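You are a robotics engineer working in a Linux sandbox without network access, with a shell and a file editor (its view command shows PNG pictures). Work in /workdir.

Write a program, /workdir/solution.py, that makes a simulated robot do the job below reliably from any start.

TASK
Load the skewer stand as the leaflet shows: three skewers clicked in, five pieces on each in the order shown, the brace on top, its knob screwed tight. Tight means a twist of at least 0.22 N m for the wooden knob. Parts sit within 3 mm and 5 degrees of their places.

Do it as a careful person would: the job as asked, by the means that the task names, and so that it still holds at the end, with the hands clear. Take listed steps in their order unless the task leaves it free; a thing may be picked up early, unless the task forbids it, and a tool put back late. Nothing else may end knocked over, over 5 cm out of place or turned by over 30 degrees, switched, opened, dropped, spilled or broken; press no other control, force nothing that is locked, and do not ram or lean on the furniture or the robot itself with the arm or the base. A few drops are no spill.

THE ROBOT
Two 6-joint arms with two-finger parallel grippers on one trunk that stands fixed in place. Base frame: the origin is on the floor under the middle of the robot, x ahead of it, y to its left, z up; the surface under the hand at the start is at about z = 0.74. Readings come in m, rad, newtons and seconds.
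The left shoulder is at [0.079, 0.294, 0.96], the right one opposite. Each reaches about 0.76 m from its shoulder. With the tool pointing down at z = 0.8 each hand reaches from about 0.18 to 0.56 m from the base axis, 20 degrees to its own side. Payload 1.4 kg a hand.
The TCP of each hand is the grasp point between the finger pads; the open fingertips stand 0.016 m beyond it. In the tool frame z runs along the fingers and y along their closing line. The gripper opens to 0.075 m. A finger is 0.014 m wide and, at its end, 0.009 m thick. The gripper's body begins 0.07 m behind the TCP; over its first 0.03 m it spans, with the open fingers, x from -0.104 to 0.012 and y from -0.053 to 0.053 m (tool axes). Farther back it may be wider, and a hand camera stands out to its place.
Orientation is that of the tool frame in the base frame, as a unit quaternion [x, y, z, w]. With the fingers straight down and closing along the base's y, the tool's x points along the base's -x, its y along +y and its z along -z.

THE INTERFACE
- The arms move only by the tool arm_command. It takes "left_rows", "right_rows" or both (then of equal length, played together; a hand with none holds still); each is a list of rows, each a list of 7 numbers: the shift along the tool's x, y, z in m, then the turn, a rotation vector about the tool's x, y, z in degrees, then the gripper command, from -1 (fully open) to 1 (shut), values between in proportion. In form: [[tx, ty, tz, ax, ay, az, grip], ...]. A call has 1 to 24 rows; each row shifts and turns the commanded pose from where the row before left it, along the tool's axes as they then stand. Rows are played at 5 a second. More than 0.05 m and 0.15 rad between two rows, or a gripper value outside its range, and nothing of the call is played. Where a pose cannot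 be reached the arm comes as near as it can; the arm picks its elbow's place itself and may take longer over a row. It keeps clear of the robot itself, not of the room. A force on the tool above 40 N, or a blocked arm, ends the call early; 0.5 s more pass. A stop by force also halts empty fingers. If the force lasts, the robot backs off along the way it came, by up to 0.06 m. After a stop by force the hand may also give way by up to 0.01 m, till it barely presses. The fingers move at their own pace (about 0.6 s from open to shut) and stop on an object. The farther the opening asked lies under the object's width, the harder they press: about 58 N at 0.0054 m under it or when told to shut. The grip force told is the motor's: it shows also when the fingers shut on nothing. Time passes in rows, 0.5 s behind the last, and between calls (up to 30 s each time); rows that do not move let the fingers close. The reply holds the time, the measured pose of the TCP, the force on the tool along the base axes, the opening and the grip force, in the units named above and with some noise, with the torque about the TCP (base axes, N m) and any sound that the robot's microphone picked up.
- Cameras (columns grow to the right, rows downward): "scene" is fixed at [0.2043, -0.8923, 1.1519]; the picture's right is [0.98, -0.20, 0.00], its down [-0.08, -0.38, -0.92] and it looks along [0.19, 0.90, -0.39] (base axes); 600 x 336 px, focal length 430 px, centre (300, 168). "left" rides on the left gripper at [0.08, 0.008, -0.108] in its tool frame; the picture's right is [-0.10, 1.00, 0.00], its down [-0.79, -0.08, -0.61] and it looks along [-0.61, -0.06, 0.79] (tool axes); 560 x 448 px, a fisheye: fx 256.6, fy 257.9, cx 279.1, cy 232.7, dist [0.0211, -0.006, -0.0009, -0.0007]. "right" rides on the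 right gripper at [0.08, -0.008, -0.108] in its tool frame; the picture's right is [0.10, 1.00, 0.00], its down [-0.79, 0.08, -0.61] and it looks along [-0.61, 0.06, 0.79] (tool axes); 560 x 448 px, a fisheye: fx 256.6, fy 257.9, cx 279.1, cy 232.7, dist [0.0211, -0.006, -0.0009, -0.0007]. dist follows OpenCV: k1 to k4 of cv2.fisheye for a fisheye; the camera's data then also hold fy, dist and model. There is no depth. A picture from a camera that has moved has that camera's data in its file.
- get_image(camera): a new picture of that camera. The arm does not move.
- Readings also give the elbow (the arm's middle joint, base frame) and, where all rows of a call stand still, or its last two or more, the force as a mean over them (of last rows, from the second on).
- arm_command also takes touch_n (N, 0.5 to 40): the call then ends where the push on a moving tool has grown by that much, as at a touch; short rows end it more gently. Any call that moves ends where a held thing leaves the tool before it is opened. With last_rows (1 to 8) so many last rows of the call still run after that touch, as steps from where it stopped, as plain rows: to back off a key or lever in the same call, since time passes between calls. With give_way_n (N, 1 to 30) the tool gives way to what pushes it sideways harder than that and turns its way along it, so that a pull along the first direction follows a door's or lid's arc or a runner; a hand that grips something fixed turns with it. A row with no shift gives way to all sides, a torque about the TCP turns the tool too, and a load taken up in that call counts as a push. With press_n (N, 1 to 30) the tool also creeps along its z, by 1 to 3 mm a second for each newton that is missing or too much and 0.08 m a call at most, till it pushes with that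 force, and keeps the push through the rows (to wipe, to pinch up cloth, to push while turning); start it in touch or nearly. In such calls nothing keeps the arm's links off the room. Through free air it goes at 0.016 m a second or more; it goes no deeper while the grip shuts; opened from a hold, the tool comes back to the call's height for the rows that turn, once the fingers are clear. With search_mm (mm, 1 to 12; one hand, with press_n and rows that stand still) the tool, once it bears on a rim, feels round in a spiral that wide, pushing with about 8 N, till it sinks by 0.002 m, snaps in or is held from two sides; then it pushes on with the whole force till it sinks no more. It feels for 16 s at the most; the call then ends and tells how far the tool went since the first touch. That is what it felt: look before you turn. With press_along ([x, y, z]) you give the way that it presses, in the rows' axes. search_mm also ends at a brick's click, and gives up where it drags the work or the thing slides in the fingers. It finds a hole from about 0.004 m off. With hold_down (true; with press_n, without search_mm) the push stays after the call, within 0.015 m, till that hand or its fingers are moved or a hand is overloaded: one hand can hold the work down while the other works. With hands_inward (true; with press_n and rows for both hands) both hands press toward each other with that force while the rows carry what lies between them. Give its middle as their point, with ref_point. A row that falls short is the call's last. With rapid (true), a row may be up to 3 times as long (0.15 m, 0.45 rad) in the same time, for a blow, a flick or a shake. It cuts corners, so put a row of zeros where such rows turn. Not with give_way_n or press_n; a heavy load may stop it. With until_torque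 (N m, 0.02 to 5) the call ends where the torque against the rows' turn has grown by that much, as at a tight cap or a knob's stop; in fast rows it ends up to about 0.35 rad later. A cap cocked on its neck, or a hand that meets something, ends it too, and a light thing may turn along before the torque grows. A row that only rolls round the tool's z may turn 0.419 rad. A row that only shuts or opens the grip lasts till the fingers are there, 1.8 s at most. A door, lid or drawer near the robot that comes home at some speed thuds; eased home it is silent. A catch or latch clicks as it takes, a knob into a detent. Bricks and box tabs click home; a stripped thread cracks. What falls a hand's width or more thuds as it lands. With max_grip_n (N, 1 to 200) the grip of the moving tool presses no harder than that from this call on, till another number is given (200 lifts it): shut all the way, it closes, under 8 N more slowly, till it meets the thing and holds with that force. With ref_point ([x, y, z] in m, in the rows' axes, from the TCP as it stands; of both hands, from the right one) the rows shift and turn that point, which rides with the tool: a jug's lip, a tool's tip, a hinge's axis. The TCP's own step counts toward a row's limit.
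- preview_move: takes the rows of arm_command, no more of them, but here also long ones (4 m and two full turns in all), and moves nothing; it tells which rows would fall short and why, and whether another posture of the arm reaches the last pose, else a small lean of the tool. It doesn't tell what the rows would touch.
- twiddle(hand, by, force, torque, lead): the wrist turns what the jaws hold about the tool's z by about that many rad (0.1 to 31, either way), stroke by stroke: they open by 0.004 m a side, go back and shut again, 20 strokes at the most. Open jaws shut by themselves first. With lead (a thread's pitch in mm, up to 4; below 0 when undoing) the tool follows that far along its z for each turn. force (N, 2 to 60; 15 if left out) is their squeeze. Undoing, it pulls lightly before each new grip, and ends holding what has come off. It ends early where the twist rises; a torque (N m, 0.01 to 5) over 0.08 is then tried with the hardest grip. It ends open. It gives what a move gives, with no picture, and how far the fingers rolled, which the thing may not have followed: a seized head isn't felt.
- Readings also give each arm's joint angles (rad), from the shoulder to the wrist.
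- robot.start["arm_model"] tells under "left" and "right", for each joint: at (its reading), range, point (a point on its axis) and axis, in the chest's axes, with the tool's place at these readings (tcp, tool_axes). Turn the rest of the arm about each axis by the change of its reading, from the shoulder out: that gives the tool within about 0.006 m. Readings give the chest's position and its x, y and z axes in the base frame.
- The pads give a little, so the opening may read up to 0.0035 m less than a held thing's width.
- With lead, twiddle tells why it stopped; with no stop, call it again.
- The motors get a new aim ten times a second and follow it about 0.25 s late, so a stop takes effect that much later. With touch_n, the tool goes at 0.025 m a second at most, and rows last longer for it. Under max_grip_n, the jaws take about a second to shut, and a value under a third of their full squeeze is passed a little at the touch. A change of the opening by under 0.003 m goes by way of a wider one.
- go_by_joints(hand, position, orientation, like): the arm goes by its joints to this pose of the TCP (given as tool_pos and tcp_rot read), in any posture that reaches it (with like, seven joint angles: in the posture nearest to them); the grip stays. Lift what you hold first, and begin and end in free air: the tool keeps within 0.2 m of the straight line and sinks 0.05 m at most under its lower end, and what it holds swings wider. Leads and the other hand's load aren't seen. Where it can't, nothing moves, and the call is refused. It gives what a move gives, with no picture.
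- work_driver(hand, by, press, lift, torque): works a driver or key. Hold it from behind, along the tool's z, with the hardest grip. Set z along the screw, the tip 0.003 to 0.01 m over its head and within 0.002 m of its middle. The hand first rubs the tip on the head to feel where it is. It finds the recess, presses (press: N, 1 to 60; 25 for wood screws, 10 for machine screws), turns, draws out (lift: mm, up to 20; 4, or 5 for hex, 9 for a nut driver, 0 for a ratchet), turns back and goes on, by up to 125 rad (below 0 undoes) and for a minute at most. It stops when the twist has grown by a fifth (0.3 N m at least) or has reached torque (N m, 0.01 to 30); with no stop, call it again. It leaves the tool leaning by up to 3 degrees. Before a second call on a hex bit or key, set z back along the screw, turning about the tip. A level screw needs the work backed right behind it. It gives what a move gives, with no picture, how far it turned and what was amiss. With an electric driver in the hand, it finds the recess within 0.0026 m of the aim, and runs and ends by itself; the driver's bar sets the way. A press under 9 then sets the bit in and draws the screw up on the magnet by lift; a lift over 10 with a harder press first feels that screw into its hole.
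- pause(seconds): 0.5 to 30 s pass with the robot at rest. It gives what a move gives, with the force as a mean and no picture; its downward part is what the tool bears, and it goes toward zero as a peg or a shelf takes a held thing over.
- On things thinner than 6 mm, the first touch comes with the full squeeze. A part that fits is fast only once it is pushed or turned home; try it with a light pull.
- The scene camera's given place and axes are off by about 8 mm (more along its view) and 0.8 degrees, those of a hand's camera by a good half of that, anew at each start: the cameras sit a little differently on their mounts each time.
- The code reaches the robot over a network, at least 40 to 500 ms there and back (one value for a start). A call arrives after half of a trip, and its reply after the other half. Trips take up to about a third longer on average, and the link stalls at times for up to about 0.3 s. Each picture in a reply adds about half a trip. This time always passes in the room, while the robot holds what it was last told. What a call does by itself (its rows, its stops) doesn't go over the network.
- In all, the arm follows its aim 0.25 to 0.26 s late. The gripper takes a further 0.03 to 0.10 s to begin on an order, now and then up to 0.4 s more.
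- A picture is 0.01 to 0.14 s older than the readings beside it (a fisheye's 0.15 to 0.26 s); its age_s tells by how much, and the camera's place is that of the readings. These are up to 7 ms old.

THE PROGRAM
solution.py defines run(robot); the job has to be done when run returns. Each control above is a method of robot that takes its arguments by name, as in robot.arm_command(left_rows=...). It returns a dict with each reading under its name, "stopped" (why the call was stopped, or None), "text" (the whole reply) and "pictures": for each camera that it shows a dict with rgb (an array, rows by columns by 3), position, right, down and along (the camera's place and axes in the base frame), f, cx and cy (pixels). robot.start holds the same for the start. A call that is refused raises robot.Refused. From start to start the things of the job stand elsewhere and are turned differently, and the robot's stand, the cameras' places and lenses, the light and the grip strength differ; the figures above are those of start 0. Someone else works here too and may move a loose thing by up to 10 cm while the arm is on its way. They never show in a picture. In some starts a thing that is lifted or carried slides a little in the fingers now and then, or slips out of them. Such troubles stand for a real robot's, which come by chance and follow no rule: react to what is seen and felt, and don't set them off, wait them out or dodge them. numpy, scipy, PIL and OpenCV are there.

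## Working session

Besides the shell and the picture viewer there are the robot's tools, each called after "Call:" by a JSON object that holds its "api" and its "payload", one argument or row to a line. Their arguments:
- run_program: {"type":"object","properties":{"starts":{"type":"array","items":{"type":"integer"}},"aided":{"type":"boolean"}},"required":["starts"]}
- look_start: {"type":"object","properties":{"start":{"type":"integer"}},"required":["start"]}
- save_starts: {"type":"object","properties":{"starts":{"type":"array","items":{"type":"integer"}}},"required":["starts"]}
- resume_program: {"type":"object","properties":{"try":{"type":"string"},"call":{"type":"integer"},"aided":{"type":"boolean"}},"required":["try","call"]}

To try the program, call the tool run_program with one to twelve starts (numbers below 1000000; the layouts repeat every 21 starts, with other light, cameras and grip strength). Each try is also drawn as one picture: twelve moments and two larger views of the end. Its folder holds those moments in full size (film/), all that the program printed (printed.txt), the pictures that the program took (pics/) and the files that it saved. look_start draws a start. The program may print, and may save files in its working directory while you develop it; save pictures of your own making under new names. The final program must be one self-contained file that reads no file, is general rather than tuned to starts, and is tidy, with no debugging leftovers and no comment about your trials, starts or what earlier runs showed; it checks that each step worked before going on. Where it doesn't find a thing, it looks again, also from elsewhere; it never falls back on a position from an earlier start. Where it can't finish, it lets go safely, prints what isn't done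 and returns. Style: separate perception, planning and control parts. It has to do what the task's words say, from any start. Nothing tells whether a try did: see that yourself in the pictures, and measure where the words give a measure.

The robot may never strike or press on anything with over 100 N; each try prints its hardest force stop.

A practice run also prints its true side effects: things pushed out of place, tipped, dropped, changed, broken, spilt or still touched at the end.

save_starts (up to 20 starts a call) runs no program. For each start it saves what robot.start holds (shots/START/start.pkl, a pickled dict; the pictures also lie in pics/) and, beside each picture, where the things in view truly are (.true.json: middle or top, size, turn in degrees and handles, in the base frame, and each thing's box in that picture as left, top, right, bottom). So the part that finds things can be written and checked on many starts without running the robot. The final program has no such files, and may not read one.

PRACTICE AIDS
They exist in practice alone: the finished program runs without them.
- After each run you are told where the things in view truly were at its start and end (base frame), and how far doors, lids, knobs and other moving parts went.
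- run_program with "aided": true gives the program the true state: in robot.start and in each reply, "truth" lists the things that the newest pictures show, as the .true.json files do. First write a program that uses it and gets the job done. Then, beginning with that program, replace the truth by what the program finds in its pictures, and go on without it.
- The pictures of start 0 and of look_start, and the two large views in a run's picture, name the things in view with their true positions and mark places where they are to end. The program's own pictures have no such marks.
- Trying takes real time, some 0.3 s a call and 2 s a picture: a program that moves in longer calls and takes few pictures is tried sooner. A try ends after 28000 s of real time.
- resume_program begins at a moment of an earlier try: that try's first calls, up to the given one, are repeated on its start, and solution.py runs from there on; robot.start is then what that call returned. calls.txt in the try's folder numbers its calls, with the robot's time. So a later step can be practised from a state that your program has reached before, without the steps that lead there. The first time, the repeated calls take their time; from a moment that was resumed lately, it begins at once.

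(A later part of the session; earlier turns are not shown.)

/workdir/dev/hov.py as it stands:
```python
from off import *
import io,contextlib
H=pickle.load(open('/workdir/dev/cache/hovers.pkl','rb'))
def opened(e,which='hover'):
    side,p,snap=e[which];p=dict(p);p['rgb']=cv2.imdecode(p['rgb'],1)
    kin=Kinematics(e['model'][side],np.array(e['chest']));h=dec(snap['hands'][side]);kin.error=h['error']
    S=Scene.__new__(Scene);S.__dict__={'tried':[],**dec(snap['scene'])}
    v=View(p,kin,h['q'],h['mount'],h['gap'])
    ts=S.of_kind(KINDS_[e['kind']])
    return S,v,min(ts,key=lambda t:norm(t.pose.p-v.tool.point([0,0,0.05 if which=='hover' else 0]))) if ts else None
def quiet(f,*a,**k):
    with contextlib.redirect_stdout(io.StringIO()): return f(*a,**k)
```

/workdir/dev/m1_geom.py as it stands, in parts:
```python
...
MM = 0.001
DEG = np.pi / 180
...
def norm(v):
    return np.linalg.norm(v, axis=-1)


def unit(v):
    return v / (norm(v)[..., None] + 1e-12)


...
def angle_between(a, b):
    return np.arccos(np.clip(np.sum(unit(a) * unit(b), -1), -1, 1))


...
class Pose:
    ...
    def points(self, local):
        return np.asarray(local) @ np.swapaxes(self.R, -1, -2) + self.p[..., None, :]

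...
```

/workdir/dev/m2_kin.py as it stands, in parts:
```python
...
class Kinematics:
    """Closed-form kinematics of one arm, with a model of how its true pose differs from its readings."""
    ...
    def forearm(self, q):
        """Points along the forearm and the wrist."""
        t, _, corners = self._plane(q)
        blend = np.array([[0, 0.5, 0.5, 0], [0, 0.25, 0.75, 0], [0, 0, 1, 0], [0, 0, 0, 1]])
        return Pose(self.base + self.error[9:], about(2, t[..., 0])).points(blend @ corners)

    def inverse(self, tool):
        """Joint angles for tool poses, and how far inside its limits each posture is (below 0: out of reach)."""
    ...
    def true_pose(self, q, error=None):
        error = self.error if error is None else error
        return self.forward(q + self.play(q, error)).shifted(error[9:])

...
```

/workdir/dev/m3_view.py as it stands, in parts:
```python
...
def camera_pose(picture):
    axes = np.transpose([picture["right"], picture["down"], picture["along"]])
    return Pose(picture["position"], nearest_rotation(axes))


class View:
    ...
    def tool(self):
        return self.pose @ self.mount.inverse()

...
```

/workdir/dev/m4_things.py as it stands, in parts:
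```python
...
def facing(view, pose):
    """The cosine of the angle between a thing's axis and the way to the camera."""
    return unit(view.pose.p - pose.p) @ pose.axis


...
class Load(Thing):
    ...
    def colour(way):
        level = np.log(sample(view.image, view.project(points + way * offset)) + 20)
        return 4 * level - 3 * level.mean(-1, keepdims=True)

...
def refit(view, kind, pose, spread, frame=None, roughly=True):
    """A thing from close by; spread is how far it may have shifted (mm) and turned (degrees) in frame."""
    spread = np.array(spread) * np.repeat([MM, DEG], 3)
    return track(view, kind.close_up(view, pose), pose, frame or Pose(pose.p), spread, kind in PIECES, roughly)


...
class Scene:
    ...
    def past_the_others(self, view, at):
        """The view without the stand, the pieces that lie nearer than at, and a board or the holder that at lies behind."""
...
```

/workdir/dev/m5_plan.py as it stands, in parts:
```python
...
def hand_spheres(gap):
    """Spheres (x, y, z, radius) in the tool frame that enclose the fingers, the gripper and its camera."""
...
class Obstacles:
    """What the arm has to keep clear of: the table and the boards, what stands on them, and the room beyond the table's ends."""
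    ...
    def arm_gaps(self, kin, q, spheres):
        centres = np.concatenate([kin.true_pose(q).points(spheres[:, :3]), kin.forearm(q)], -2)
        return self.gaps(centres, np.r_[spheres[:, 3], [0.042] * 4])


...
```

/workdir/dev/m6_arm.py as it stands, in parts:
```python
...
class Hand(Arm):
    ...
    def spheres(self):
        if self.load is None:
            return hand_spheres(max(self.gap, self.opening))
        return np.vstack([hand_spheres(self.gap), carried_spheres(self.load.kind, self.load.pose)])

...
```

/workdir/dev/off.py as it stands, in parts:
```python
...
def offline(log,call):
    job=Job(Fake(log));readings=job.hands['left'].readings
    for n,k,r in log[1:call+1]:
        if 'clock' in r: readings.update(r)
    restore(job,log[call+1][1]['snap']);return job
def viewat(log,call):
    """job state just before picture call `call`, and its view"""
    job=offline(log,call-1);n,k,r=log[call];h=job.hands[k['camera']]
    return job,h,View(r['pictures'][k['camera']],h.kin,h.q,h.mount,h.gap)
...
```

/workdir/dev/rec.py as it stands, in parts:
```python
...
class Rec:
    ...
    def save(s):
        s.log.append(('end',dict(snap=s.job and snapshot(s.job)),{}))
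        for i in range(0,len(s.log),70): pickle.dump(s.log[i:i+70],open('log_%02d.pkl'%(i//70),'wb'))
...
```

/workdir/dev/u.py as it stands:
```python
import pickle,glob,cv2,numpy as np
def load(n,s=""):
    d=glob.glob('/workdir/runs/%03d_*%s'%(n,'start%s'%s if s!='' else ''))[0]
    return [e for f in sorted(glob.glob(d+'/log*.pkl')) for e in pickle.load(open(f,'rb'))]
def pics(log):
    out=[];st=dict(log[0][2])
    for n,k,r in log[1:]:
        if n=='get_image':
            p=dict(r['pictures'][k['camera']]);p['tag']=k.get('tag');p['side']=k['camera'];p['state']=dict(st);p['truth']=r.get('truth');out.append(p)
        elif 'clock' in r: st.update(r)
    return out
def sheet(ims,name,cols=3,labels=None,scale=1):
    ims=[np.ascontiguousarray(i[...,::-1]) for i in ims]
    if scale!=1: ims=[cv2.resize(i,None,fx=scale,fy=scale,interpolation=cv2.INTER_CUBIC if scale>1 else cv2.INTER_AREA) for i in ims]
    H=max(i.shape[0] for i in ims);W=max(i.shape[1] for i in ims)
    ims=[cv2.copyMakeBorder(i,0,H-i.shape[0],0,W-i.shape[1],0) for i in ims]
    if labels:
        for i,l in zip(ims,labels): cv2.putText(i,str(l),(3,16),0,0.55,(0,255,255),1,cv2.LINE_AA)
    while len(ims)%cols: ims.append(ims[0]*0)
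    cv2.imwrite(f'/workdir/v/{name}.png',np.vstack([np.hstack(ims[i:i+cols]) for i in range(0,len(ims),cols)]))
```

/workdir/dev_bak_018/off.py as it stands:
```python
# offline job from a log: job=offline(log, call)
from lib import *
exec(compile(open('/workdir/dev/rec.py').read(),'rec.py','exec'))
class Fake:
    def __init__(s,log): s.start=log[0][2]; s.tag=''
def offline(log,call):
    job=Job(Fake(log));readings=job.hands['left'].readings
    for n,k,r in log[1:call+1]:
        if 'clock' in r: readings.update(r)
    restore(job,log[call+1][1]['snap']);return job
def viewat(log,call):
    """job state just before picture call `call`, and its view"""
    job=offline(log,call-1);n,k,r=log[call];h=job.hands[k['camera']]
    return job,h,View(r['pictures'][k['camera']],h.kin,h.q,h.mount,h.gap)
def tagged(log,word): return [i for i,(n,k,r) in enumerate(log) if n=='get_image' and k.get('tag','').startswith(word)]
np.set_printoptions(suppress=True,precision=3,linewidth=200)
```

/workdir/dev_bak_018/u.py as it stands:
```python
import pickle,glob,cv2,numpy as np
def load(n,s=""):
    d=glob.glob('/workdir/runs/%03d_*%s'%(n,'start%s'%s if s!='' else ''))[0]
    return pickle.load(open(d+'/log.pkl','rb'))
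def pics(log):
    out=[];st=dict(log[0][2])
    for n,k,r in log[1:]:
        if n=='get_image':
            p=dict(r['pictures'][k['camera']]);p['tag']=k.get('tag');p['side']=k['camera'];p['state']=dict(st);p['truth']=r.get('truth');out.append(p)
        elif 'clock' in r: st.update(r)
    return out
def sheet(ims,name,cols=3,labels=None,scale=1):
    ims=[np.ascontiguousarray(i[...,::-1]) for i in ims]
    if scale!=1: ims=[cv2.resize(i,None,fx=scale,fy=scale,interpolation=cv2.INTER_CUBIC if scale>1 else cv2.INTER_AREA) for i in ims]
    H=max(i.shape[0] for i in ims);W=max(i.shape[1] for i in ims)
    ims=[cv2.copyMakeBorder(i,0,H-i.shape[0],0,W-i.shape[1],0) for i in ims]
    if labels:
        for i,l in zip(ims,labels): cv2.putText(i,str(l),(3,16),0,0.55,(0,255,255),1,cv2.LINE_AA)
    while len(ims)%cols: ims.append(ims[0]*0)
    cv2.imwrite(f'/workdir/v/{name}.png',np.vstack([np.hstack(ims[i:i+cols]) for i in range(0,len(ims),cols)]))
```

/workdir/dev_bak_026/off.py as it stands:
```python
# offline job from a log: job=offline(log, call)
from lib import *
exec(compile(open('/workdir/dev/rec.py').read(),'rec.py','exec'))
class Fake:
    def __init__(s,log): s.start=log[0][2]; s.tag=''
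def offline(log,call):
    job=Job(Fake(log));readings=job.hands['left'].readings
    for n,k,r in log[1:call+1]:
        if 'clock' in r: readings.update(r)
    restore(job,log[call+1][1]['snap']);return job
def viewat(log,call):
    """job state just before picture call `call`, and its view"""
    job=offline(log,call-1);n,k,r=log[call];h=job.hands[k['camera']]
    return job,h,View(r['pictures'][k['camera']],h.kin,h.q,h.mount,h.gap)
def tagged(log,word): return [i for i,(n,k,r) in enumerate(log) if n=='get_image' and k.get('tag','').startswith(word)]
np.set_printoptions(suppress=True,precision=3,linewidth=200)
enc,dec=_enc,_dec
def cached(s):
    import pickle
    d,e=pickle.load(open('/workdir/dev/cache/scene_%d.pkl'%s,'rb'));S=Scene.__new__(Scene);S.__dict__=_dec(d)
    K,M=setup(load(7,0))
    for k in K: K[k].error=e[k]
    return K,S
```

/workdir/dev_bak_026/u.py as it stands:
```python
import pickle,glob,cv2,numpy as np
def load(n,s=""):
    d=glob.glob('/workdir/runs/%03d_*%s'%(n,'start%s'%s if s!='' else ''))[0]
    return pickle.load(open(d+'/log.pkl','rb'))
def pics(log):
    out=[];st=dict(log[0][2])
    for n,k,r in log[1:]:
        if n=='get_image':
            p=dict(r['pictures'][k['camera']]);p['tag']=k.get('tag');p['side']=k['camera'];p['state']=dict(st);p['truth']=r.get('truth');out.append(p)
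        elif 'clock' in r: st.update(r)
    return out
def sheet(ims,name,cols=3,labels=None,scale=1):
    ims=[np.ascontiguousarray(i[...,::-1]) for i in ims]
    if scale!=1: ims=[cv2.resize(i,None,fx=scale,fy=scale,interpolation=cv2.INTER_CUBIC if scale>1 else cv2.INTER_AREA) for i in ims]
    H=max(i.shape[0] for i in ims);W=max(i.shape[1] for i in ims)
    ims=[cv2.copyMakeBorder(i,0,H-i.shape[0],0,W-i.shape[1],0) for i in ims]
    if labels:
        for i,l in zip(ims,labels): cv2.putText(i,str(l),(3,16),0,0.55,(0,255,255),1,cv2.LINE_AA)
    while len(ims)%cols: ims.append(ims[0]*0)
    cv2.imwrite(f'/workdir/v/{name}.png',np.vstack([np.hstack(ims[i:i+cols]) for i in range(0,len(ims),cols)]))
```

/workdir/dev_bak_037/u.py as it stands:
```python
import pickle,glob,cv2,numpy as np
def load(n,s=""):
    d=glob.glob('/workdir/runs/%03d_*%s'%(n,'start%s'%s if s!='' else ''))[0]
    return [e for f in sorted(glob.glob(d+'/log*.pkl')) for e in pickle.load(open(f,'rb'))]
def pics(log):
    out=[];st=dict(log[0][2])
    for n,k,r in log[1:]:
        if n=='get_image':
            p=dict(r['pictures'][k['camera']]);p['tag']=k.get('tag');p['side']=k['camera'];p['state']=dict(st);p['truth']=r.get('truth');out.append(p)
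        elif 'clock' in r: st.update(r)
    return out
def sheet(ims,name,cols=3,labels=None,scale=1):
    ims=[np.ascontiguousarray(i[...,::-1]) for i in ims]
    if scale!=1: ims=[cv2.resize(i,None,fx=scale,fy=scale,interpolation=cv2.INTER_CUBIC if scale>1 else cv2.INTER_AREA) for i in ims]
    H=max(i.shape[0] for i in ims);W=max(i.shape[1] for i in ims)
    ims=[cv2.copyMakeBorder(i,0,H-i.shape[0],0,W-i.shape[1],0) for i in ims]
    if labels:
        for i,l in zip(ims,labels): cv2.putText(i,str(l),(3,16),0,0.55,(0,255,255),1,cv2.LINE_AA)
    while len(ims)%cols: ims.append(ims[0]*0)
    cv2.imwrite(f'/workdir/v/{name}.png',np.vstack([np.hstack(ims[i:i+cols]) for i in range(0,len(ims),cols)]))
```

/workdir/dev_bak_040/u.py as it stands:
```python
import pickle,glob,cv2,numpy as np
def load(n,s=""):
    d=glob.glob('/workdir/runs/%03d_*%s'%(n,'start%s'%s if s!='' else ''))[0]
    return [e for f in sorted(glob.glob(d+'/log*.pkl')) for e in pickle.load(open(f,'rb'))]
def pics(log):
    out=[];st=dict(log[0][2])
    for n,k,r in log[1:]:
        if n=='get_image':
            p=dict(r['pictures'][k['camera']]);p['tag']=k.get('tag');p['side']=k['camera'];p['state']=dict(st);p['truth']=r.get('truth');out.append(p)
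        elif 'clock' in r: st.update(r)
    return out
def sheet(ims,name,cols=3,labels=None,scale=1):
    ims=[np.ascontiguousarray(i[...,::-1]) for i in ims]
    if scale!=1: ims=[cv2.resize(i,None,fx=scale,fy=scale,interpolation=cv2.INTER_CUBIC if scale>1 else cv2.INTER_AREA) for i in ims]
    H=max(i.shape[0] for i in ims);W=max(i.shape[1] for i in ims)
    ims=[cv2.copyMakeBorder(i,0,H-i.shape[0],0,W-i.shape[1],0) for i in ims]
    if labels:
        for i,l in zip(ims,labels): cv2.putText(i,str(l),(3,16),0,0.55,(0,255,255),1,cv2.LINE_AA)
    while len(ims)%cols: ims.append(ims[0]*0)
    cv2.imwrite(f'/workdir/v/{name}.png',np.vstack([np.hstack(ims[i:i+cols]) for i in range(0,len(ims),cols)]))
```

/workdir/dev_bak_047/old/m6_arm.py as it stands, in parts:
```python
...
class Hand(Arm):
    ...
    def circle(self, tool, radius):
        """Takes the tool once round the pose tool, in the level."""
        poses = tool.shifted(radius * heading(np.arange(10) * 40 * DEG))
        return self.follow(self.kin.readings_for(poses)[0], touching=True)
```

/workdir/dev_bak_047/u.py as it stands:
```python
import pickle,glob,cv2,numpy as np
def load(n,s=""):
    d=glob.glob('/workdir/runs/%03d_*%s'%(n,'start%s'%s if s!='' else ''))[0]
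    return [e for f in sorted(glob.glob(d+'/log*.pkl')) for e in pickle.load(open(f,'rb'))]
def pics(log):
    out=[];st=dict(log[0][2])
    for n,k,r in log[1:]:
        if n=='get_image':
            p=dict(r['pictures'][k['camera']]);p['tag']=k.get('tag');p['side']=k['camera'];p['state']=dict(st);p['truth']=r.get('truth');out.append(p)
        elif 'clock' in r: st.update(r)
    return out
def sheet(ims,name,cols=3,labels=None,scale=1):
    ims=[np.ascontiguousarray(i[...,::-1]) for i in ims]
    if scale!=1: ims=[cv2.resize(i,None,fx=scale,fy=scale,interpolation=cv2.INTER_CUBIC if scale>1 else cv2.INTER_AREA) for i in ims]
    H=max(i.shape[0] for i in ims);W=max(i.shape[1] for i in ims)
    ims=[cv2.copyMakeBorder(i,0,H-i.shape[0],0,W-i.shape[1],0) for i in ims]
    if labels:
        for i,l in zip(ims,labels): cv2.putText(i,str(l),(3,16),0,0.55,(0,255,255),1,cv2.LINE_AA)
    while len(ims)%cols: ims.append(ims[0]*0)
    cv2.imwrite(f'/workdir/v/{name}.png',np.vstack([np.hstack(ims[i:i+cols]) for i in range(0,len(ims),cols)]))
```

```bash
cd /workdir/dev; cat > _a.py <<'E'
from hov import *
def purple(view):
    v=copy.copy(view)
    grey=view.image[385:445,230:330].mean((0,1))
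    f=(view.image/grey*grey.mean())@np.array([0.5,-1,0.5],np.float32)
    m=np.median(f[view.colour('onion')>0.9])
    v.image=np.repeat((200*np.clip(f/m,0,1))[...,None],3,2).astype(np.float32)
    return v
rows=[]
for e in H:
    if e['kind']!='onion': continue
    S,v,t=opened(e)
    if t is None or norm(t.pose.p-v.tool.p)>0.09: continue
    k=t.kind;v=S.past_the_others(v,t.pose.p)
    res=[]
    for w in (v,purple(v)):
        f=refit(w,k,t.pose,(5,5,2,4,4,5))
        sight=unit(t.pose.p-v.pose.p)
        res+=[(f.pose.p-t.pose.p)@sight/MM,angle_between(f.pose.axis,t.pose.axis)/DEG,f.agreement]
        if e['at']:
            S2,v2,_=opened(e,'at');v2=S2.past_the_others(v2,t.pose.p);v2=v2 if w is v else purple(v2)
            g=refit(v2,k,f.pose,(2.5,2.5,2.5,1.5,1.5,3))
            res+=[(g.pose.p-t.pose.p)@sight/MM,g.agreement]
        else: res+=[np.nan]*2
    rows.append((abs(facing(v,t.pose)),e['run'],e['start'],e['call'],*res))
for r in sorted(rows): print('%.2f %d %d %3d | %5.1f %3.0f %.2f  at %5.1f %.2f | %5.1f %3.0f %.2f  at %5.1f %.2f'%r)
E
python _a.py
```

```text
0.28 37 228 120 |  -1.4   2 0.78  at  -1.0 0.60 |   8.7   3 0.80  at   9.8 0.57
0.36 47 501 131 |   0.2   1 0.85  at  -1.9 0.64 |   5.1   2 0.68  at   2.3 0.46
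0.37 41 424 126 |   3.3   1 0.87  at   3.2 0.65 |  -2.1   1 0.74  at  -1.0 0.25
0.37 37 228 139 |   0.8   0 0.88  at  -1.3 0.49 |  -0.7   2 0.79  at   0.4 0.89
0.40 47 506 141 |   0.7   2 0.75  at   4.1 0.59 |  -0.6   2 0.79  at   5.1 0.92
0.40 47 508 134 |   2.0   1 0.89  at   3.1 0.49 |   1.7   1 0.74  at   2.1 0.92
0.40 41 422 139 |   1.0   2 0.77  at   5.7 0.70 |   0.4   2 0.81  at   6.2 0.65
0.41 47 501 151 |   2.3   1 0.83  at   0.4 0.69 |   1.3   0 0.77  at   0.9 0.91
0.45 41 440 111 |   3.4   1 0.88  at   2.3 0.80 |   7.5   2 0.69  at   5.3 0.77
0.45 37 229 144 |   0.5   1 0.91  at   2.1 0.88 |   8.3   2 0.79  at   8.7 0.76
0.46 47 505 113 |   1.6   1 0.85  at   1.8 0.71 |   6.5   3 0.69  at   6.3 0.72
0.46 47 503 108 |   4.0   1 0.87  at   2.6 0.82 |   7.2   2 0.71  at   6.0 0.78
0.47 41 432 146 |   0.8   2 0.82  at  -1.2 0.86 |  -1.1   2 0.89  at   0.3 0.89
0.47 41 421 106 |   3.0   3 0.87  at   0.7 0.76 |   8.5   2 0.68  at   6.4 0.72
0.47 47 502 146 |   5.6   1 0.79  at   4.3 0.74 |   0.3   7 0.24  at   4.6 0.79
0.47 47 508 112 |  -0.3   0 0.92  at   0.4 0.90 |   7.5   3 0.78  at   8.4 0.92
0.47 37 222 154 |   1.6   1 0.87  at   0.3 0.78 |  -0.5   1 0.79  at   0.3 0.79
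0.48 41 424 107 |   1.1   1 0.91  at   0.9 0.90 |   7.5   2 0.73  at   6.6 0.75
0.48 47 510 128 |   3.2   1 0.83  at   2.8 0.83 |   0.9   1 0.80  at   0.8 0.78
0.48 47 511 121 |   3.9   2 0.86  at   2.6 0.80 |   5.5   1 0.70  at   2.7 0.64
0.51 37 228 100 |   2.1   2 0.92  at   2.0 0.85 |   8.2   3 0.67  at   8.1 0.75
0.52 37 226  97 |   0.4   2 0.92  at   1.1 0.81 |   6.5   3 0.75  at   5.6 0.81
0.53 47 504 107 |   2.7   2 0.73  at  -2.8 0.74 |  -0.1   3 0.66  at  -2.3 0.64
0.53 41 437 115 |   0.5   8 0.00  at   nan nan |  -5.3   4 0.00  at   nan nan
0.53 41 437 117 |   2.2   1 0.89  at   2.8 0.81 |   6.4   5 0.73  at   6.4 0.80
0.54 47 501 107 |   0.5   1 0.89  at   1.8 0.82 |   5.1   1 0.70  at   6.5 0.75
0.54 41 421 125 |   0.0   0 0.00  at   nan nan |   0.0   0 0.00  at   nan nan
0.54 37 229 103 |   4.6   1 0.84  at   5.3 0.84 |   2.6   1 0.80  at   4.3 0.83
0.55 37 226 151 |   2.0   2 0.89  at   2.5 0.84 |   7.5   1 0.74  at   6.1 0.74
0.55 41 423 104 |  -1.4   1 0.89  at  -0.8 0.84 |   4.2   2 0.74  at   5.1 0.76
0.55 47 511 101 |   1.9   1 0.89  at   1.0 0.77 |   0.4   3 0.76  at   1.2 0.79
0.55 41 425 126 |   0.5   0 0.90  at   2.4 0.90 |   5.7   2 0.77  at   7.2 0.80
0.55 41 432  90 |   0.5   1 0.86  at   1.9 0.82 |   3.6   3 0.73  at   5.9 0.79
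0.55 37 223 150 |  -0.7   1 0.85  at   1.1 0.82 |  -3.9   2 0.83  at  -1.7 0.83
0.55 47 510 109 |  -1.0   1 0.84  at   1.0 0.80 |  -2.2   2 0.73  at   1.8 0.78
0.56 37 222  93 |   0.7   2 0.86  at   1.3 0.85 |   3.2   3 0.76  at   4.4 0.80
0.56 47 502 102 |   0.8   1 0.88  at   3.5 0.89 |   6.0   2 0.76  at   8.4 0.76
0.56 47 506 118 |   2.3   2 0.87  at   2.1 0.89 |   8.1   1 0.65  at   6.5 0.78
0.56 47 507 111 |  -1.0   1 0.87  at  -0.5 0.86 |   4.0   3 0.77  at   3.1 0.76
0.56 47 509 133 |  -0.6   0 0.89  at   0.7 0.86 |   5.9   2 0.79  at   5.3 0.81
0.56 47 506 100 |   1.3   0 0.86  at   2.2 0.90 |   6.7   4 0.76  at   5.3 0.77
0.57 37 227 124 |  -0.8   4 0.74  at   0.1 0.69 |   2.6   3 0.78  at   1.5 0.81
0.57 41 422  95 |   1.5   1 0.88  at   2.3 0.87 |   5.6   3 0.74  at   6.4 0.81
0.57 47 507 130 |  -0.4   1 0.82  at  -0.1 0.69 |  -1.8   4 0.85  at   0.2 0.80
0.57 41 422 116 |  -1.3   0 0.90  at  -2.0 0.87 |   4.3   4 0.77  at   3.2 0.76
0.58 37 229 122 |  -1.3   1 0.90  at  -0.8 0.84 |   6.0   3 0.76  at   2.7 0.75
0.59 41 423 127 |   0.9   1 0.82  at   1.4 0.79 |  -2.1   4 0.83  at  -0.2 0.77
0.61 47 504 132 |   2.0   3 0.00  at   nan nan |   1.4   7 0.00  at   nan nan
0.62 47 503  86 |   0.6   3 0.81  at  -0.1 0.83 |  -2.0   5 0.74  at   0.4 0.78
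0.63 41 437 161 |  -0.1  11 0.75  at   nan nan |  -1.2   9 0.81  at   nan nan
0.64 47 507  89 |  -2.0   0 0.81  at  -1.7 0.75 |  -4.2   4 0.85  at  -1.3 0.80
0.64 41 421  83 |  -0.7   0 0.86  at   0.5 0.79 |  -2.7   3 0.76  at  -1.4 0.81
0.64 41 425 105 |   0.9   2 0.83  at   1.9 0.84 |   5.2   3 0.68  at   5.8 0.64
0.65 47 505  89 |   1.0   1 0.83  at   0.7 0.81 |  -2.5   2 0.79  at  -1.4 0.83
0.65 37 223 129 |   0.4   3 0.83  at   1.3 0.77 |   0.5   1 0.73  at   3.1 0.80
0.65 47 508  93 |   2.0   2 0.88  at   3.1 0.86 |   9.1   3 0.71  at   8.8 0.76
0.65 41 437 178 |   0.8   3 0.92  at   1.5 0.90 |  11.0   5 0.67  at  11.1 0.67
0.65 41 437  91 |   0.1   2 0.90  at   0.7 0.86 |   7.9   2 0.65  at   8.6 0.62
0.66 41 440  93 |  -0.4   3 0.80  at  -1.1 0.77 |   2.0   2 0.71  at   1.9 0.77
0.66 47 509 114 |   0.6   4 0.82  at   0.9 0.82 |   4.0   3 0.71  at   4.3 0.65
0.67 41 424  89 |   3.3   3 0.79  at   4.7 0.82 |   9.2   4 0.75  at   9.2 0.75
0.67 41 423  85 |  -1.9   1 0.83  at  -1.4 0.67 |  -3.3   4 0.84  at  -1.6 0.76
0.67 37 227 104 |  -0.7   2 0.89  at   0.1 0.78 |   4.8   3 0.77  at   3.9 0.79
0.71 47 502 126 |  -1.6   1 0.88  at   0.3 0.89 |   3.9   5 0.73  at   5.3 0.78
0.72 41 421 143 |   0.4   4 0.88  at   1.2 0.80 |   9.8   8 0.68  at   8.9 0.69
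0.74 47 504  89 |   1.2   0 0.79  at   0.7 0.69 |  -3.3   6 0.72  at  -1.0 0.84
0.74 47 511 201 |   0.3   2 0.83  at   0.8 0.78 |   1.5   7 0.67  at   1.8 0.80
0.75 37 222 134 |  -1.0   1 0.81  at  -1.5 0.77 |   0.0   5 0.66  at  -0.0 0.74
0.75 37 227 147 |  -2.1   1 0.77  at  -1.5 0.65 |  -1.6   7 0.83  at   0.5 0.82
0.76 47 503 171 |  -4.7   3 0.88  at  -2.2 0.83 |   6.0   6 0.68  at   7.2 0.71
0.80 41 437 163 |  -0.3   1 0.71  at   1.8 0.66 |   0.8   3 0.73  at   2.2 0.79
0.81 47 510  91 |  -3.4   3 0.90  at  -1.6 0.80 |   4.6   4 0.63  at   6.0 0.64
0.81 47 504 238 |   0.2   4 0.91  at   2.2 0.82 |  10.3   7 0.68  at  10.6 0.75
0.81 47 505 166 |  -2.2   4 0.89  at   0.3 0.81 |   4.9  11 0.68  at   6.0 0.59
0.81 41 425  86 |  -2.5   3 0.89  at   1.4 0.80 |   4.9   7 0.69  at   8.5 0.61
0.81 47 504 279 |   0.3   1 0.79  at   1.8 0.70 |  -2.8   2 0.75  at  -1.0 0.78
0.83 47 509  93 |  -3.8   2 0.86  at  -0.6 0.81 |   3.9  10 0.65  at   4.8 0.62
0.83 37 223 106 |  -2.6   3 0.84  at  -0.3 0.67 |   4.0   9 0.69  at   5.2 0.62
0.91 47 511 188 |  -0.2   2 0.73  at   1.2 0.58 |  -2.4   2 0.64  at  -3.5 0.74
0.95 47 504 148 |   6.3   8 0.64  at  10.4 0.53 |  -4.9   5 0.77  at -10.3 0.60
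0.95 47 504 165 |   6.8  12 0.72  at  11.9 0.54 |  -5.5   3 0.71  at  -9.8 0.55
0.96 47 504 134 |   3.5   6 0.41  at   nan nan |   1.9   6 0.39  at   nan nan
0.96 47 504 136 |   9.2  10 0.68  at  15.2 0.64 |  -4.8   3 0.76  at  -7.8 0.64
0.96 41 432 108 |   5.4   1 0.70  at   1.7 0.59 |  -7.8   3 0.75  at  -5.5 0.73
0.96 47 511 168 |   4.1   5 0.68  at  11.1 0.63 |  -5.5   4 0.82  at  -5.0 0.68
0.96 41 421 127 |   3.7  11 0.68  at   2.8 0.59 |  -2.2   4 0.65  at   0.2 0.69
0.97 41 440 131 |   7.3   6 0.65  at  13.7 0.77 |  -1.9   4 0.64  at  -3.5 0.70
0.97 47 511 140 |   5.2   5 0.69  at   nan nan |  -6.0   1 0.79  at   nan nan
0.97 47 503 127 |   5.8   6 0.63  at  11.0 0.72 |  -2.9   3 0.75  at  -4.8 0.77
0.97 47 503 153 |   3.7   6 0.67  at   nan nan |  -5.6   4 0.74  at   nan nan
0.98 37 222 113 |   2.6   6 0.65  at   9.4 0.69 |  -7.1   3 0.79  at  -6.7 0.74
0.99 47 503 157 |   6.5   5 0.74  at   6.5 0.00 |  -5.9   8 0.83  at  -5.5 0.00
0.99 47 504 199 |   7.4   7 0.75  at  14.7 0.70 |  -6.9   3 0.77  at  -2.6 0.71
0.99 47 504 220 |   2.5   4 0.78  at   2.6 0.67 | -14.9   6 0.79  at -12.8 0.72
0.99 47 504 182 |   6.9   5 0.77  at  14.0 0.67 |  -7.3   4 0.74  at  -2.9 0.69
0.99 41 437 137 |   6.5   5 0.74  at  14.8 0.75 |  -5.5   7 0.84  at  -2.6 0.74
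0.99 37 226 126 |   5.0   5 0.68  at   3.4 0.62 |  -5.2   3 0.75  at  -1.2 0.68
0.99 41 437 149 |   5.7   2 0.67  at  12.8 0.78 |  -6.5   8 0.79  at  -5.7 0.68
0.99 47 511 178 |   4.8   3 0.85  at  11.1 0.71 |  -8.5   6 0.83  at  -5.9 0.78
0.99 47 505 132 |   8.0   5 0.74  at  15.0 0.66 |  -4.6   5 0.78  at  -1.1 0.78
1.00 47 505 145 |  10.0   4 0.77  at   nan nan |  -7.4   2 0.73  at   nan nan
1.00 47 505 147 |   3.0   2 0.81  at   5.0 0.60 | -14.0   5 0.70  at -11.6 0.74
1.00 41 440 140 |   2.4   3 0.62  at   3.6 0.51 |  -8.5   2 0.65  at  -9.6 0.62
1.00 47 504 218 |  10.3   2 0.70  at   nan nan |  -8.0   1 0.76  at   nan nan
1.00 47 503 151 |   5.4   6 0.67  at   nan nan |  -6.9   2 0.71  at   nan nan
```

```bash
cd /workdir/dev; cat t73.py; python t73.py 47 505 133 144; python t73.py 47 504 232 238; grep -h "leant" ../runs/0[34]*/printed.txt | head; grep -l "leant" ../runs/0[34]*/printed.txt
```

```text
from off import *
import sys
run,s,a,b=map(int,sys.argv[1:5])
log=load(run,s)
for c in range(a,b+1):
    n,k,r=log[c]
    if 'clock' not in r or n=='get_image': print(c,n,k.get('tag'));continue
    side='left' if 'left_rows' in k else 'right';job=offline(log,c);h=job.hands[side]
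    print(c,side,len(k[side+'_rows']),{x:y for x,y in k.items() if x in('touch_n','max_grip_n')},'tip',(h.tool.point([0,0,.015])-TABLE*UP)/MM,'F',r[side+'_contact_force'],'M',r[side+'_moment'],'q',h.q,'gap %.1f'%(h.gap/MM),(r['stopped'] or '')[:30])
133 left 5 {} tip [225.874 281.229  20.587] F [-0.4, -0.5, 0.0] M [0.0, 0.06, -0.01] q [-0.412  0.333  2.58   0.438  1.278  0.899] gap 49.2 
134 left 2 {} tip [228.595 282.382  20.05 ] F [-0.9, -0.3, -0.1] M [0.03, 0.01, 0.01] q [-0.412  0.333  2.578  0.429  1.278  0.901] gap 49.2 
135 left 4 {'touch_n': 12} tip [227.363 274.676   3.893] F [-0.6, 3.1, 6.5] M [0.13, 0.16, -0.08] q [-0.382  0.401  2.606  0.323  1.269  0.929] gap 49.2 
136 get_image at onion
137 left 4 {} tip [228.217 278.741  13.188] F [0.3, 0.1, -1.3] M [-0.01, 0.01, -0.03] q [-0.342  0.276  2.651  0.325  1.333  0.972] gap 49.2 
138 left 2 {} tip [231.901 281.986  11.855] F [-0.7, -0.9, 1.3] M [-0.01, 0.03, 0.01] q [-0.347  0.278  2.649  0.309  1.339  0.972] gap 49.2 
139 left 2 {} tip [232.    281.711  11.922] F [0.8, -0.1, 1.0] M [0.02, -0.01, 0.0] q [-0.347  0.281  2.646  0.312  1.337  0.97 ] gap 49.2 
140 left 2 {} tip [230.801 280.675  12.258] F [0.0, -0.5, -0.4] M [0.0, -0.02, 0.0] q [-0.347  0.284  2.644  0.319  1.333  0.965] gap 49.2 
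141 left 4 {'touch_n': 12} tip [230.756 279.351   4.652] F [0.5, 1.2, 2.7] M [0.08, 0.06, -0.02] q [-0.339  0.319  2.653  0.272  1.335  0.979] gap 49.2 stopped in row 2 (left hand): 
142 get_image at onion
143 left 6 {} tip [232.697 290.911  53.673] F [0.9, -1.3, -1.2] M [0.03, -0.02, 0.03] q [-0.391  0.106  2.58   0.564  1.339  0.927] gap 49.2 
144 left 5 {} tip [232.574 291.418  52.994] F [-1.8, 0.3, 0.7] M [0.04, 0.0, -0.01] q [-0.361  0.297  2.403  0.707  1.33   0.677] gap 49.2 
232 left 6 {'touch_n': 8} tip [312.62   82.136  31.808] F [0.5, 2.3, 0.9] M [0.1, 0.04, 0.04] q [ 0.878  0.827  1.557  0.988  1.723 -0.536] gap 34.1 
233 left 4 {'touch_n': 8} tip [314.112  80.853  29.547] F [0.9, 2.2, 0.8] M [0.05, 0.03, 0.03] q [ 0.876  0.824  1.566  0.967  1.721 -0.536] gap 34.1 
234 left 1 {} tip [313.256  80.619  28.665] F [-0.4, 2.8, 1.5] M [0.04, 0.02, 0.03] q [ 0.876  0.826  1.566  0.967  1.716 -0.538] gap 49.0 
235 left 5 {} tip [302.521  89.135  57.992] F [1.1, 1.6, -1.5] M [0.08, 0.11, -0.05] q [ 0.883  0.817  1.496  1.143  1.716 -0.525] gap 49.0 
236 left 16 {} tip [288.012 342.577 214.921] F [1.1, 0.5, 1.1] M [0.04, -0.01, -0.03] q [-0.22  -0.03   1.888  1.196  1.449 -0.183] gap 49.0 
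237 right 20 {} tip [308.605  72.089  63.119] F [-0.7, -0.9, 0.3] M [-0.03, 0.02, -0.01] q [ 0.983  0.792  1.365  0.789  1.581 -0.096] gap 48.4 
238 get_image hover onion
    > 230 the left forearm leant on something, up to 15 N
    > 232 the left forearm leant on something, up to 16 N
    > 233 the left forearm leant on something, up to 16 N
    > 234 the left forearm leant on something, up to 15 N
    > 235 the left forearm leant on something, up to 14 N
    > 236 the left forearm leant on something, up to 8 N
../runs/047_start504/printed.txt
```

```bash
cd /workdir/dev; python t73.py 47 504 227 232; cat > _a.py <<'E'
from off import *
log=load(47,504)
for c in (229,230,233):
    job=offline(log,c);h=job.hands['left']
    print(c,'forearm',h.kin.forearm(h.q)/MM,'elbow',log[c][2].get('left_elbow'),'tool',h.tool.p/MM,h.tool.axis,h.tool.R[:,0])
    print('gaps',Obstacles(job.scene).arm_gaps(h.kin,h.q,h.spheres()),'stand',job.scene.stand.p,'right',job.hands['right'].tool.p)
print(h.kin.base,h.kin.links,h.kin.flange.p)
E
python _a.py; ls ../runs/047_start504/film
```

```text
227 left 1 {'max_grip_n': 25} tip [208.389 361.33    4.221] F [-0.4, 0.5, 3.8] M [0.04, 0.06, 0.03] q [-0.56   0.531  2.327  0.595  1.47   0.335] gap 34.1 
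228 left 5 {} tip [216.595 366.383  26.224] F [-0.8, -0.5, -0.4] M [0.04, -0.01, 0.0] q [-0.559  0.449  2.3    0.674  1.471  0.339] gap 34.1 
229 left 14 {} tip [301.519 314.2    71.536] F [-1.6, 0.1, 0.4] M [-0.03, -0.03, 0.04] q [ 0.19   0.7    1.778  1.14   1.81  -0.272] gap 34.1 
230 left 13 {} tip [313.468 104.041  61.33 ] F [0.7, 2.1, 0.2] M [0.07, 0.05, -0.03] q [ 0.876  0.843  1.48   1.175  1.812 -0.503] gap 34.1 
231 get_image set down onion
232 left 6 {'touch_n': 8} tip [312.62   82.136  31.808] F [0.5, 2.3, 0.9] M [0.1, 0.04, 0.04] q [ 0.878  0.827  1.557  0.988  1.723 -0.536] gap 34.1 
229 forearm [[ 342.718  243.513 1080.8  ]
 [ 391.35   234.16  1041.778]
 [ 439.982  224.807 1002.755]
 [ 406.717  231.205  936.983]] elbow [0.2476, 0.2625, 1.1631] tool [307.756 309.288 824.263] [-0.416  0.327 -0.848] [-0.705  0.473  0.528]
gaps (np.float64(0.04382518956429897), np.float64(0.041656005412340165)) stand [ 0.36  -0.116  0.74 ] right [ 0.268 -0.421  0.989]
230 forearm [[ 268.162   46.892 1070.725]
 [ 303.345    4.677 1039.815]
 [ 338.528  -37.537 1008.906]
 [ 322.037  -17.751  939.552]] elbow [0.199, 0.1317, 1.1355] tool [314.171  97.437 814.779] [-0.047  0.44  -0.897] [-0.056  0.895  0.442]
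gaps (np.float64(0.023775089009313157), np.float64(0.03368406325578689)) stand [ 0.36  -0.116  0.74 ] right [ 0.269 -0.42   0.989]
233 forearm [[ 263.195   52.851 1067.219]
 [ 296.975   12.321 1032.699]
 [ 330.754  -28.21   998.18 ]
 [ 320.667  -16.106  925.895]] elbow [0.1967, 0.1374, 1.1392] tool [314.636  76.525 783.899] [-0.035  0.289 -0.957] [-0.058  0.955  0.29 ]
gaps (np.float64(0.01719032691183132), np.float64(0.004372400037944316)) stand [ 0.36  -0.116  0.74 ] right [ 0.269 -0.42   0.989]
[0.06  0.3   0.919] [[ 0.02  -0.     0.041]
 [ 0.     0.     0.264]
 [ 0.245 -0.     0.06 ]
 [ 0.     0.    -0.074]] [-0.044 -0.    -0.166]
00_0s.png
01_49s.png
02_89s.png
03_130s.png
04_184s.png
05_257s.png
06_370s.png
07_528s.png
08_731s.png
09_859s.png
10_1008s.png
11_1154s.png
```

```bash
cd /workdir/dev; sed -n 229,238p ../runs/047_start504/calls.txt; cat > _a.py <<'E'
from off import *
log=load(47,504)
print(log[230][2]['text'])
job,h,v=viewat(log,231);job,h,v2=viewat(log,238)
a=cv2.imread('/workdir/runs/047_start504/film/06_370s.png')[...,::-1];print(a.shape)
sheet([v.image.astype(np.uint8),v2.image.astype(np.uint8),a],'a',3)
E
python _a.py
```

```text
229 345.1 s arm_command
230 348.2 s arm_command
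231 348.3 s get_image
232 351.2 s arm_command
233 352.7 s arm_command
234 353.7 s arm_command
235 355.3 s arm_command
236 360.1 s arm_command
237 365.0 s arm_command
238 365.1 s get_image
clock: 348.2
left_tool_pos: [0.3117, 0.0922, 0.8094]
left_tcp_rot: [0.638, 0.74, 0.149, -0.151]
left_contact_force: [0.7, 2.1, 0.2]
left_moment: [0.07, 0.05, -0.03]
left_finger_gap: 0.0341
left_grip_force: 22.7
left_joint angles: [0.876, 0.843, 0.0, 1.48, 1.175, 1.812, -0.503]
left_elbow: [0.199, 0.1317, 1.1355]
right_tool_pos: [0.2728, -0.4287, 0.9873]
right_tcp_rot: [0.112, 0.994, -0.007, 0.005]
right_contact_force: [-0.2, 1.0, -0.7]
right_moment: [0.03, 0.01, 0.01]
right_finger_gap: 0.0484
right_grip_force: 0.0
right_joint angles: [-0.49, 0.058, 0.0, 1.737, 1.335, 1.58, -0.265]
right_elbow: [0.0932, -0.3149, 1.2244]
left joints allow a turn about the tool's z of: [1.571, -2.618]
the left forearm leant on something, up to 15 N
chest position: [0.0001, 0.0001, 0.9602]
chest axes: [[1.0, 0.0, -0.0001], [0.0, 1.0, -0.0002], [0.0001, 0.0002, 1.0]]
(400, 640, 3)
```

View /workdir/v/a.png

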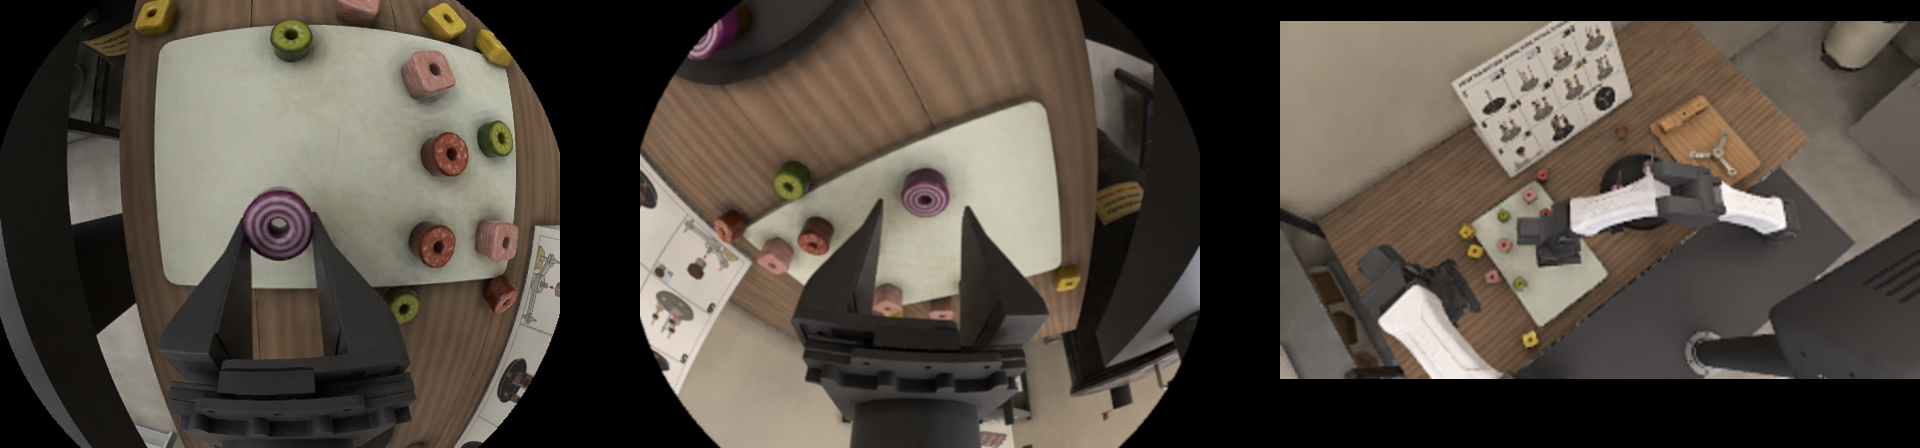

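```bash
cd /workdir/dev; cat > _a.py <<'E'
from u import *
import gc,re
rows=[]
for run in (31,33,37,41,46,47):
  for d in sorted(glob.glob('/workdir/runs/%03d_*'%run)):
    s=int(d.split('start')[1])
    if not glob.glob(d+'/log*.pkl'): continue
    log=load(run,s)
    for c,(n,k,r) in enumerate(log):
        if n=='arm_command':
            sd='left' if 'left_rows' in k else 'right';g=1 if sd=='left' else -1
            q=np.array(r[sd+'_joint angles'])[[0,1,3,4,5,6]]
            rows.append((run,s,c,g,*(np.array(r[sd+'_elbow'])*[1,g,1]),*q,'leant' in r['text']))
    del log;gc.collect()
R=np.array(rows,float);np.save('cache/postures.npy',R)
np.set_printoptions(suppress=True,precision=3,linewidth=200)
print(len(R));print(R[R[:,-1]>0])
d=np.hypot(R[:,4],R[:,5]);print('closest elbows');o=np.argsort(d);print(np.c_[R[o],d[o]][:400:16])
E
python _a.py
```

```text
12807
[[ 47.    504.    230.      1.      0.199   0.132   1.135   0.876   0.843   1.48    1.175   1.812  -0.503   1.   ]
 [ 47.    504.    232.      1.      0.197   0.137   1.142   0.878   0.827   1.557   0.988   1.723  -0.536   1.   ]
 [ 47.    504.    233.      1.      0.197   0.137   1.139   0.876   0.824   1.566   0.967   1.721  -0.536   1.   ]
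 [ 47.    504.    234.      1.      0.197   0.137   1.139   0.876   0.826   1.566   0.967   1.716  -0.538   1.   ]
 [ 47.    504.    235.      1.      0.195   0.136   1.139   0.883   0.817   1.496   1.143   1.716  -0.525   1.   ]
 [ 47.    504.    236.      1.      0.068   0.301   1.222  -0.22   -0.03    1.888   1.196   1.449  -0.183   1.   ]]
closest elbows
[[ 41.    423.    377.     -1.      0.15    0.043   1.039   1.22    1.257   0.756   0.517   1.4    -0.173   0.      0.156]
 [ 41.    423.    383.     -1.      0.158   0.045   1.047   1.204   1.244   0.689   0.648   1.34   -0.171   0.      0.164]
 [ 37.    223.    109.     -1.      0.153   0.067   1.087   1.183   1.079   1.012   0.887   1.564  -0.164   0.      0.167]
 [ 41.    432.    333.     -1.      0.152   0.077   1.107   1.19    0.981   1.119   0.742   1.532  -0.213   0.      0.17 ]
 [ 41.    421.    147.     -1.      0.158   0.08    1.108   1.161   0.983   1.183   0.639   1.627   0.108   0.      0.177]
 [ 47.    504.    401.      1.      0.139   0.115   1.156   1.148   0.744   1.318   0.63    1.534  -0.077   0.      0.18 ]
 [ 47.    501.    312.     -1.      0.166   0.074   1.094   1.127   1.037   1.009   0.78    1.655   0.347   0.      0.182]
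 [ 37.    228.    357.     -1.      0.164   0.08    1.099   1.134   1.023   1.154   0.557   1.684   0.258   0.      0.183]
 [ 47.    509.    130.      1.      0.125   0.135   1.174   1.201   0.637   1.34    0.874   1.965   0.906   0.      0.184]
 [ 37.    228.    345.     -1.      0.15    0.108   1.144   1.136   0.815   1.375   0.524   1.656   0.248   0.      0.185]
 [ 41.    440.    380.     -1.      0.149   0.112   1.143   1.134   0.817   1.489   0.663   1.574  -0.267   0.      0.186]
 [ 47.    503.    425.     -1.      0.152   0.109   1.139   1.121   0.824   1.461   0.695   1.564  -0.283   0.      0.187]
 [ 41.    440.    383.     -1.      0.148   0.117   1.147   1.133   0.771   1.463   0.74    1.574  -0.267   0.      0.188]
 [ 37.    223.    146.      1.      0.144   0.123   1.155   1.131   0.73    1.18    0.972   1.874   0.857   0.      0.189]
 [ 47.    504.    334.      1.      0.14    0.128   1.161   1.138   0.696   0.981   1.014   1.529  -0.023   0.      0.19 ]
 [ 41.    423.     99.      1.      0.138   0.132   1.167   1.138   0.675   1.241   0.93    1.906   0.75    0.      0.191]
 [ 47.    503.    113.     -1.      0.177   0.073   1.077   1.096   1.11    1.049   0.304   1.578  -0.054   0.      0.191]
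 [ 47.    503.     93.      1.      0.139   0.132   1.165   1.127   0.674   0.984   1.148   1.871   0.806   0.      0.192]
 [ 47.    511.    353.     -1.      0.162   0.104   1.127   1.087   0.869   1.251   0.677   1.62    0.077   0.      0.193]
 [ 47.    509.    283.      1.      0.15    0.122   1.156   1.105   0.735   1.295   0.798   1.545  -0.194   0.      0.193]
 [ 47.    504.    500.      1.      0.14    0.135   1.164   1.122   0.677   1.29    0.686   1.487  -0.028   0.      0.194]
 [ 41.    440.    178.      1.      0.138   0.137   1.168   1.122   0.658   1.065   1.065   1.871   0.817   0.      0.195]
 [ 41.    423.     97.      1.      0.15    0.125   1.154   1.108   0.733   1.276   0.826   1.897   0.723   0.      0.195]
 [ 47.    505.    217.      1.      0.126   0.151   1.183   1.171   0.574   1.269   0.869   2.08    0.738   0.      0.196]
 [ 41.    440.    441.      1.      0.158   0.118   1.144   1.07    0.792   0.86    1.176   1.578   0.023   0.      0.197]]
```

```bash
cd /workdir/dev; grep -n "follow stand" ../runs/047_start504/printed.txt; cat > _a.py <<'E'
from off import *
log=load(47,504)
job=offline(log,24)
ims=[]
# hand-camera pictures that show the other arm, and the scene camera
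st=log[0][2];p=st['pictures']['scene'];im=np.asarray(p['rgb'],np.uint8)
P=camera_pose(p)
def pr(x):
    l=P.inverse().points(np.atleast_2d(x));return l[:,:2]/l[:,2:]*p['f']+[p['cx'],p['cy']],p['f']/l[:,2]
im=cv2.resize(im,None,fx=3,fy=3,interpolation=cv2.INTER_CUBIC)
for sd in ('right',):
    kin=Kinematics(st['arm_model'][sd],np.array(st['chest position']));q=np.array(st[sd+'_joint angles'])[kin.joints]
    S=hand_spheres(0.075)
    C=np.vstack([kin.forearm(q),kin.true_pose(q).points(S[-13:,:3])]);r=np.r_[[.042]*4,S[-13:,3]]
    uv,k=pr(C)
    for u,kk,rr in zip(uv,k,r): cv2.circle(im,tuple(((u+.5)*3).astype(int)),int(rr*kk*3),(0,255,255),1)
    print(C/MM)
sheet([im],'a',1)
E
python _a.py
```

```text
213:    follow stand [-24.56 -34.18   0.  ] [0.15, 0.34, 0.37, 0.36, 0.45, 0.55, 0.47, 0.38, 0.37, 0.35, 0.35]
[[ 235.562 -203.405 1210.446]
 [ 290.703 -173.066 1206.418]
 [ 345.845 -142.727 1202.39 ]
 [ 346.241 -142.509 1128.314]
 [ 382.487 -171.696 1066.802]
 [ 382.366 -141.698 1067.13 ]
 [ 382.245 -111.7   1067.457]
 [ 346.488 -171.841 1066.747]
 [ 346.367 -141.843 1067.074]
 [ 346.245 -111.845 1067.402]
 [ 310.488 -171.986 1066.691]
 [ 310.367 -141.988 1067.019]
 [ 310.246 -111.99  1067.347]
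 [ 346.314 -142.225 1102.072]
 [ 215.35  -142.501 1078.872]
 [ 247.348 -142.383 1079.921]
 [ 277.352 -142.23  1076.968]]
```

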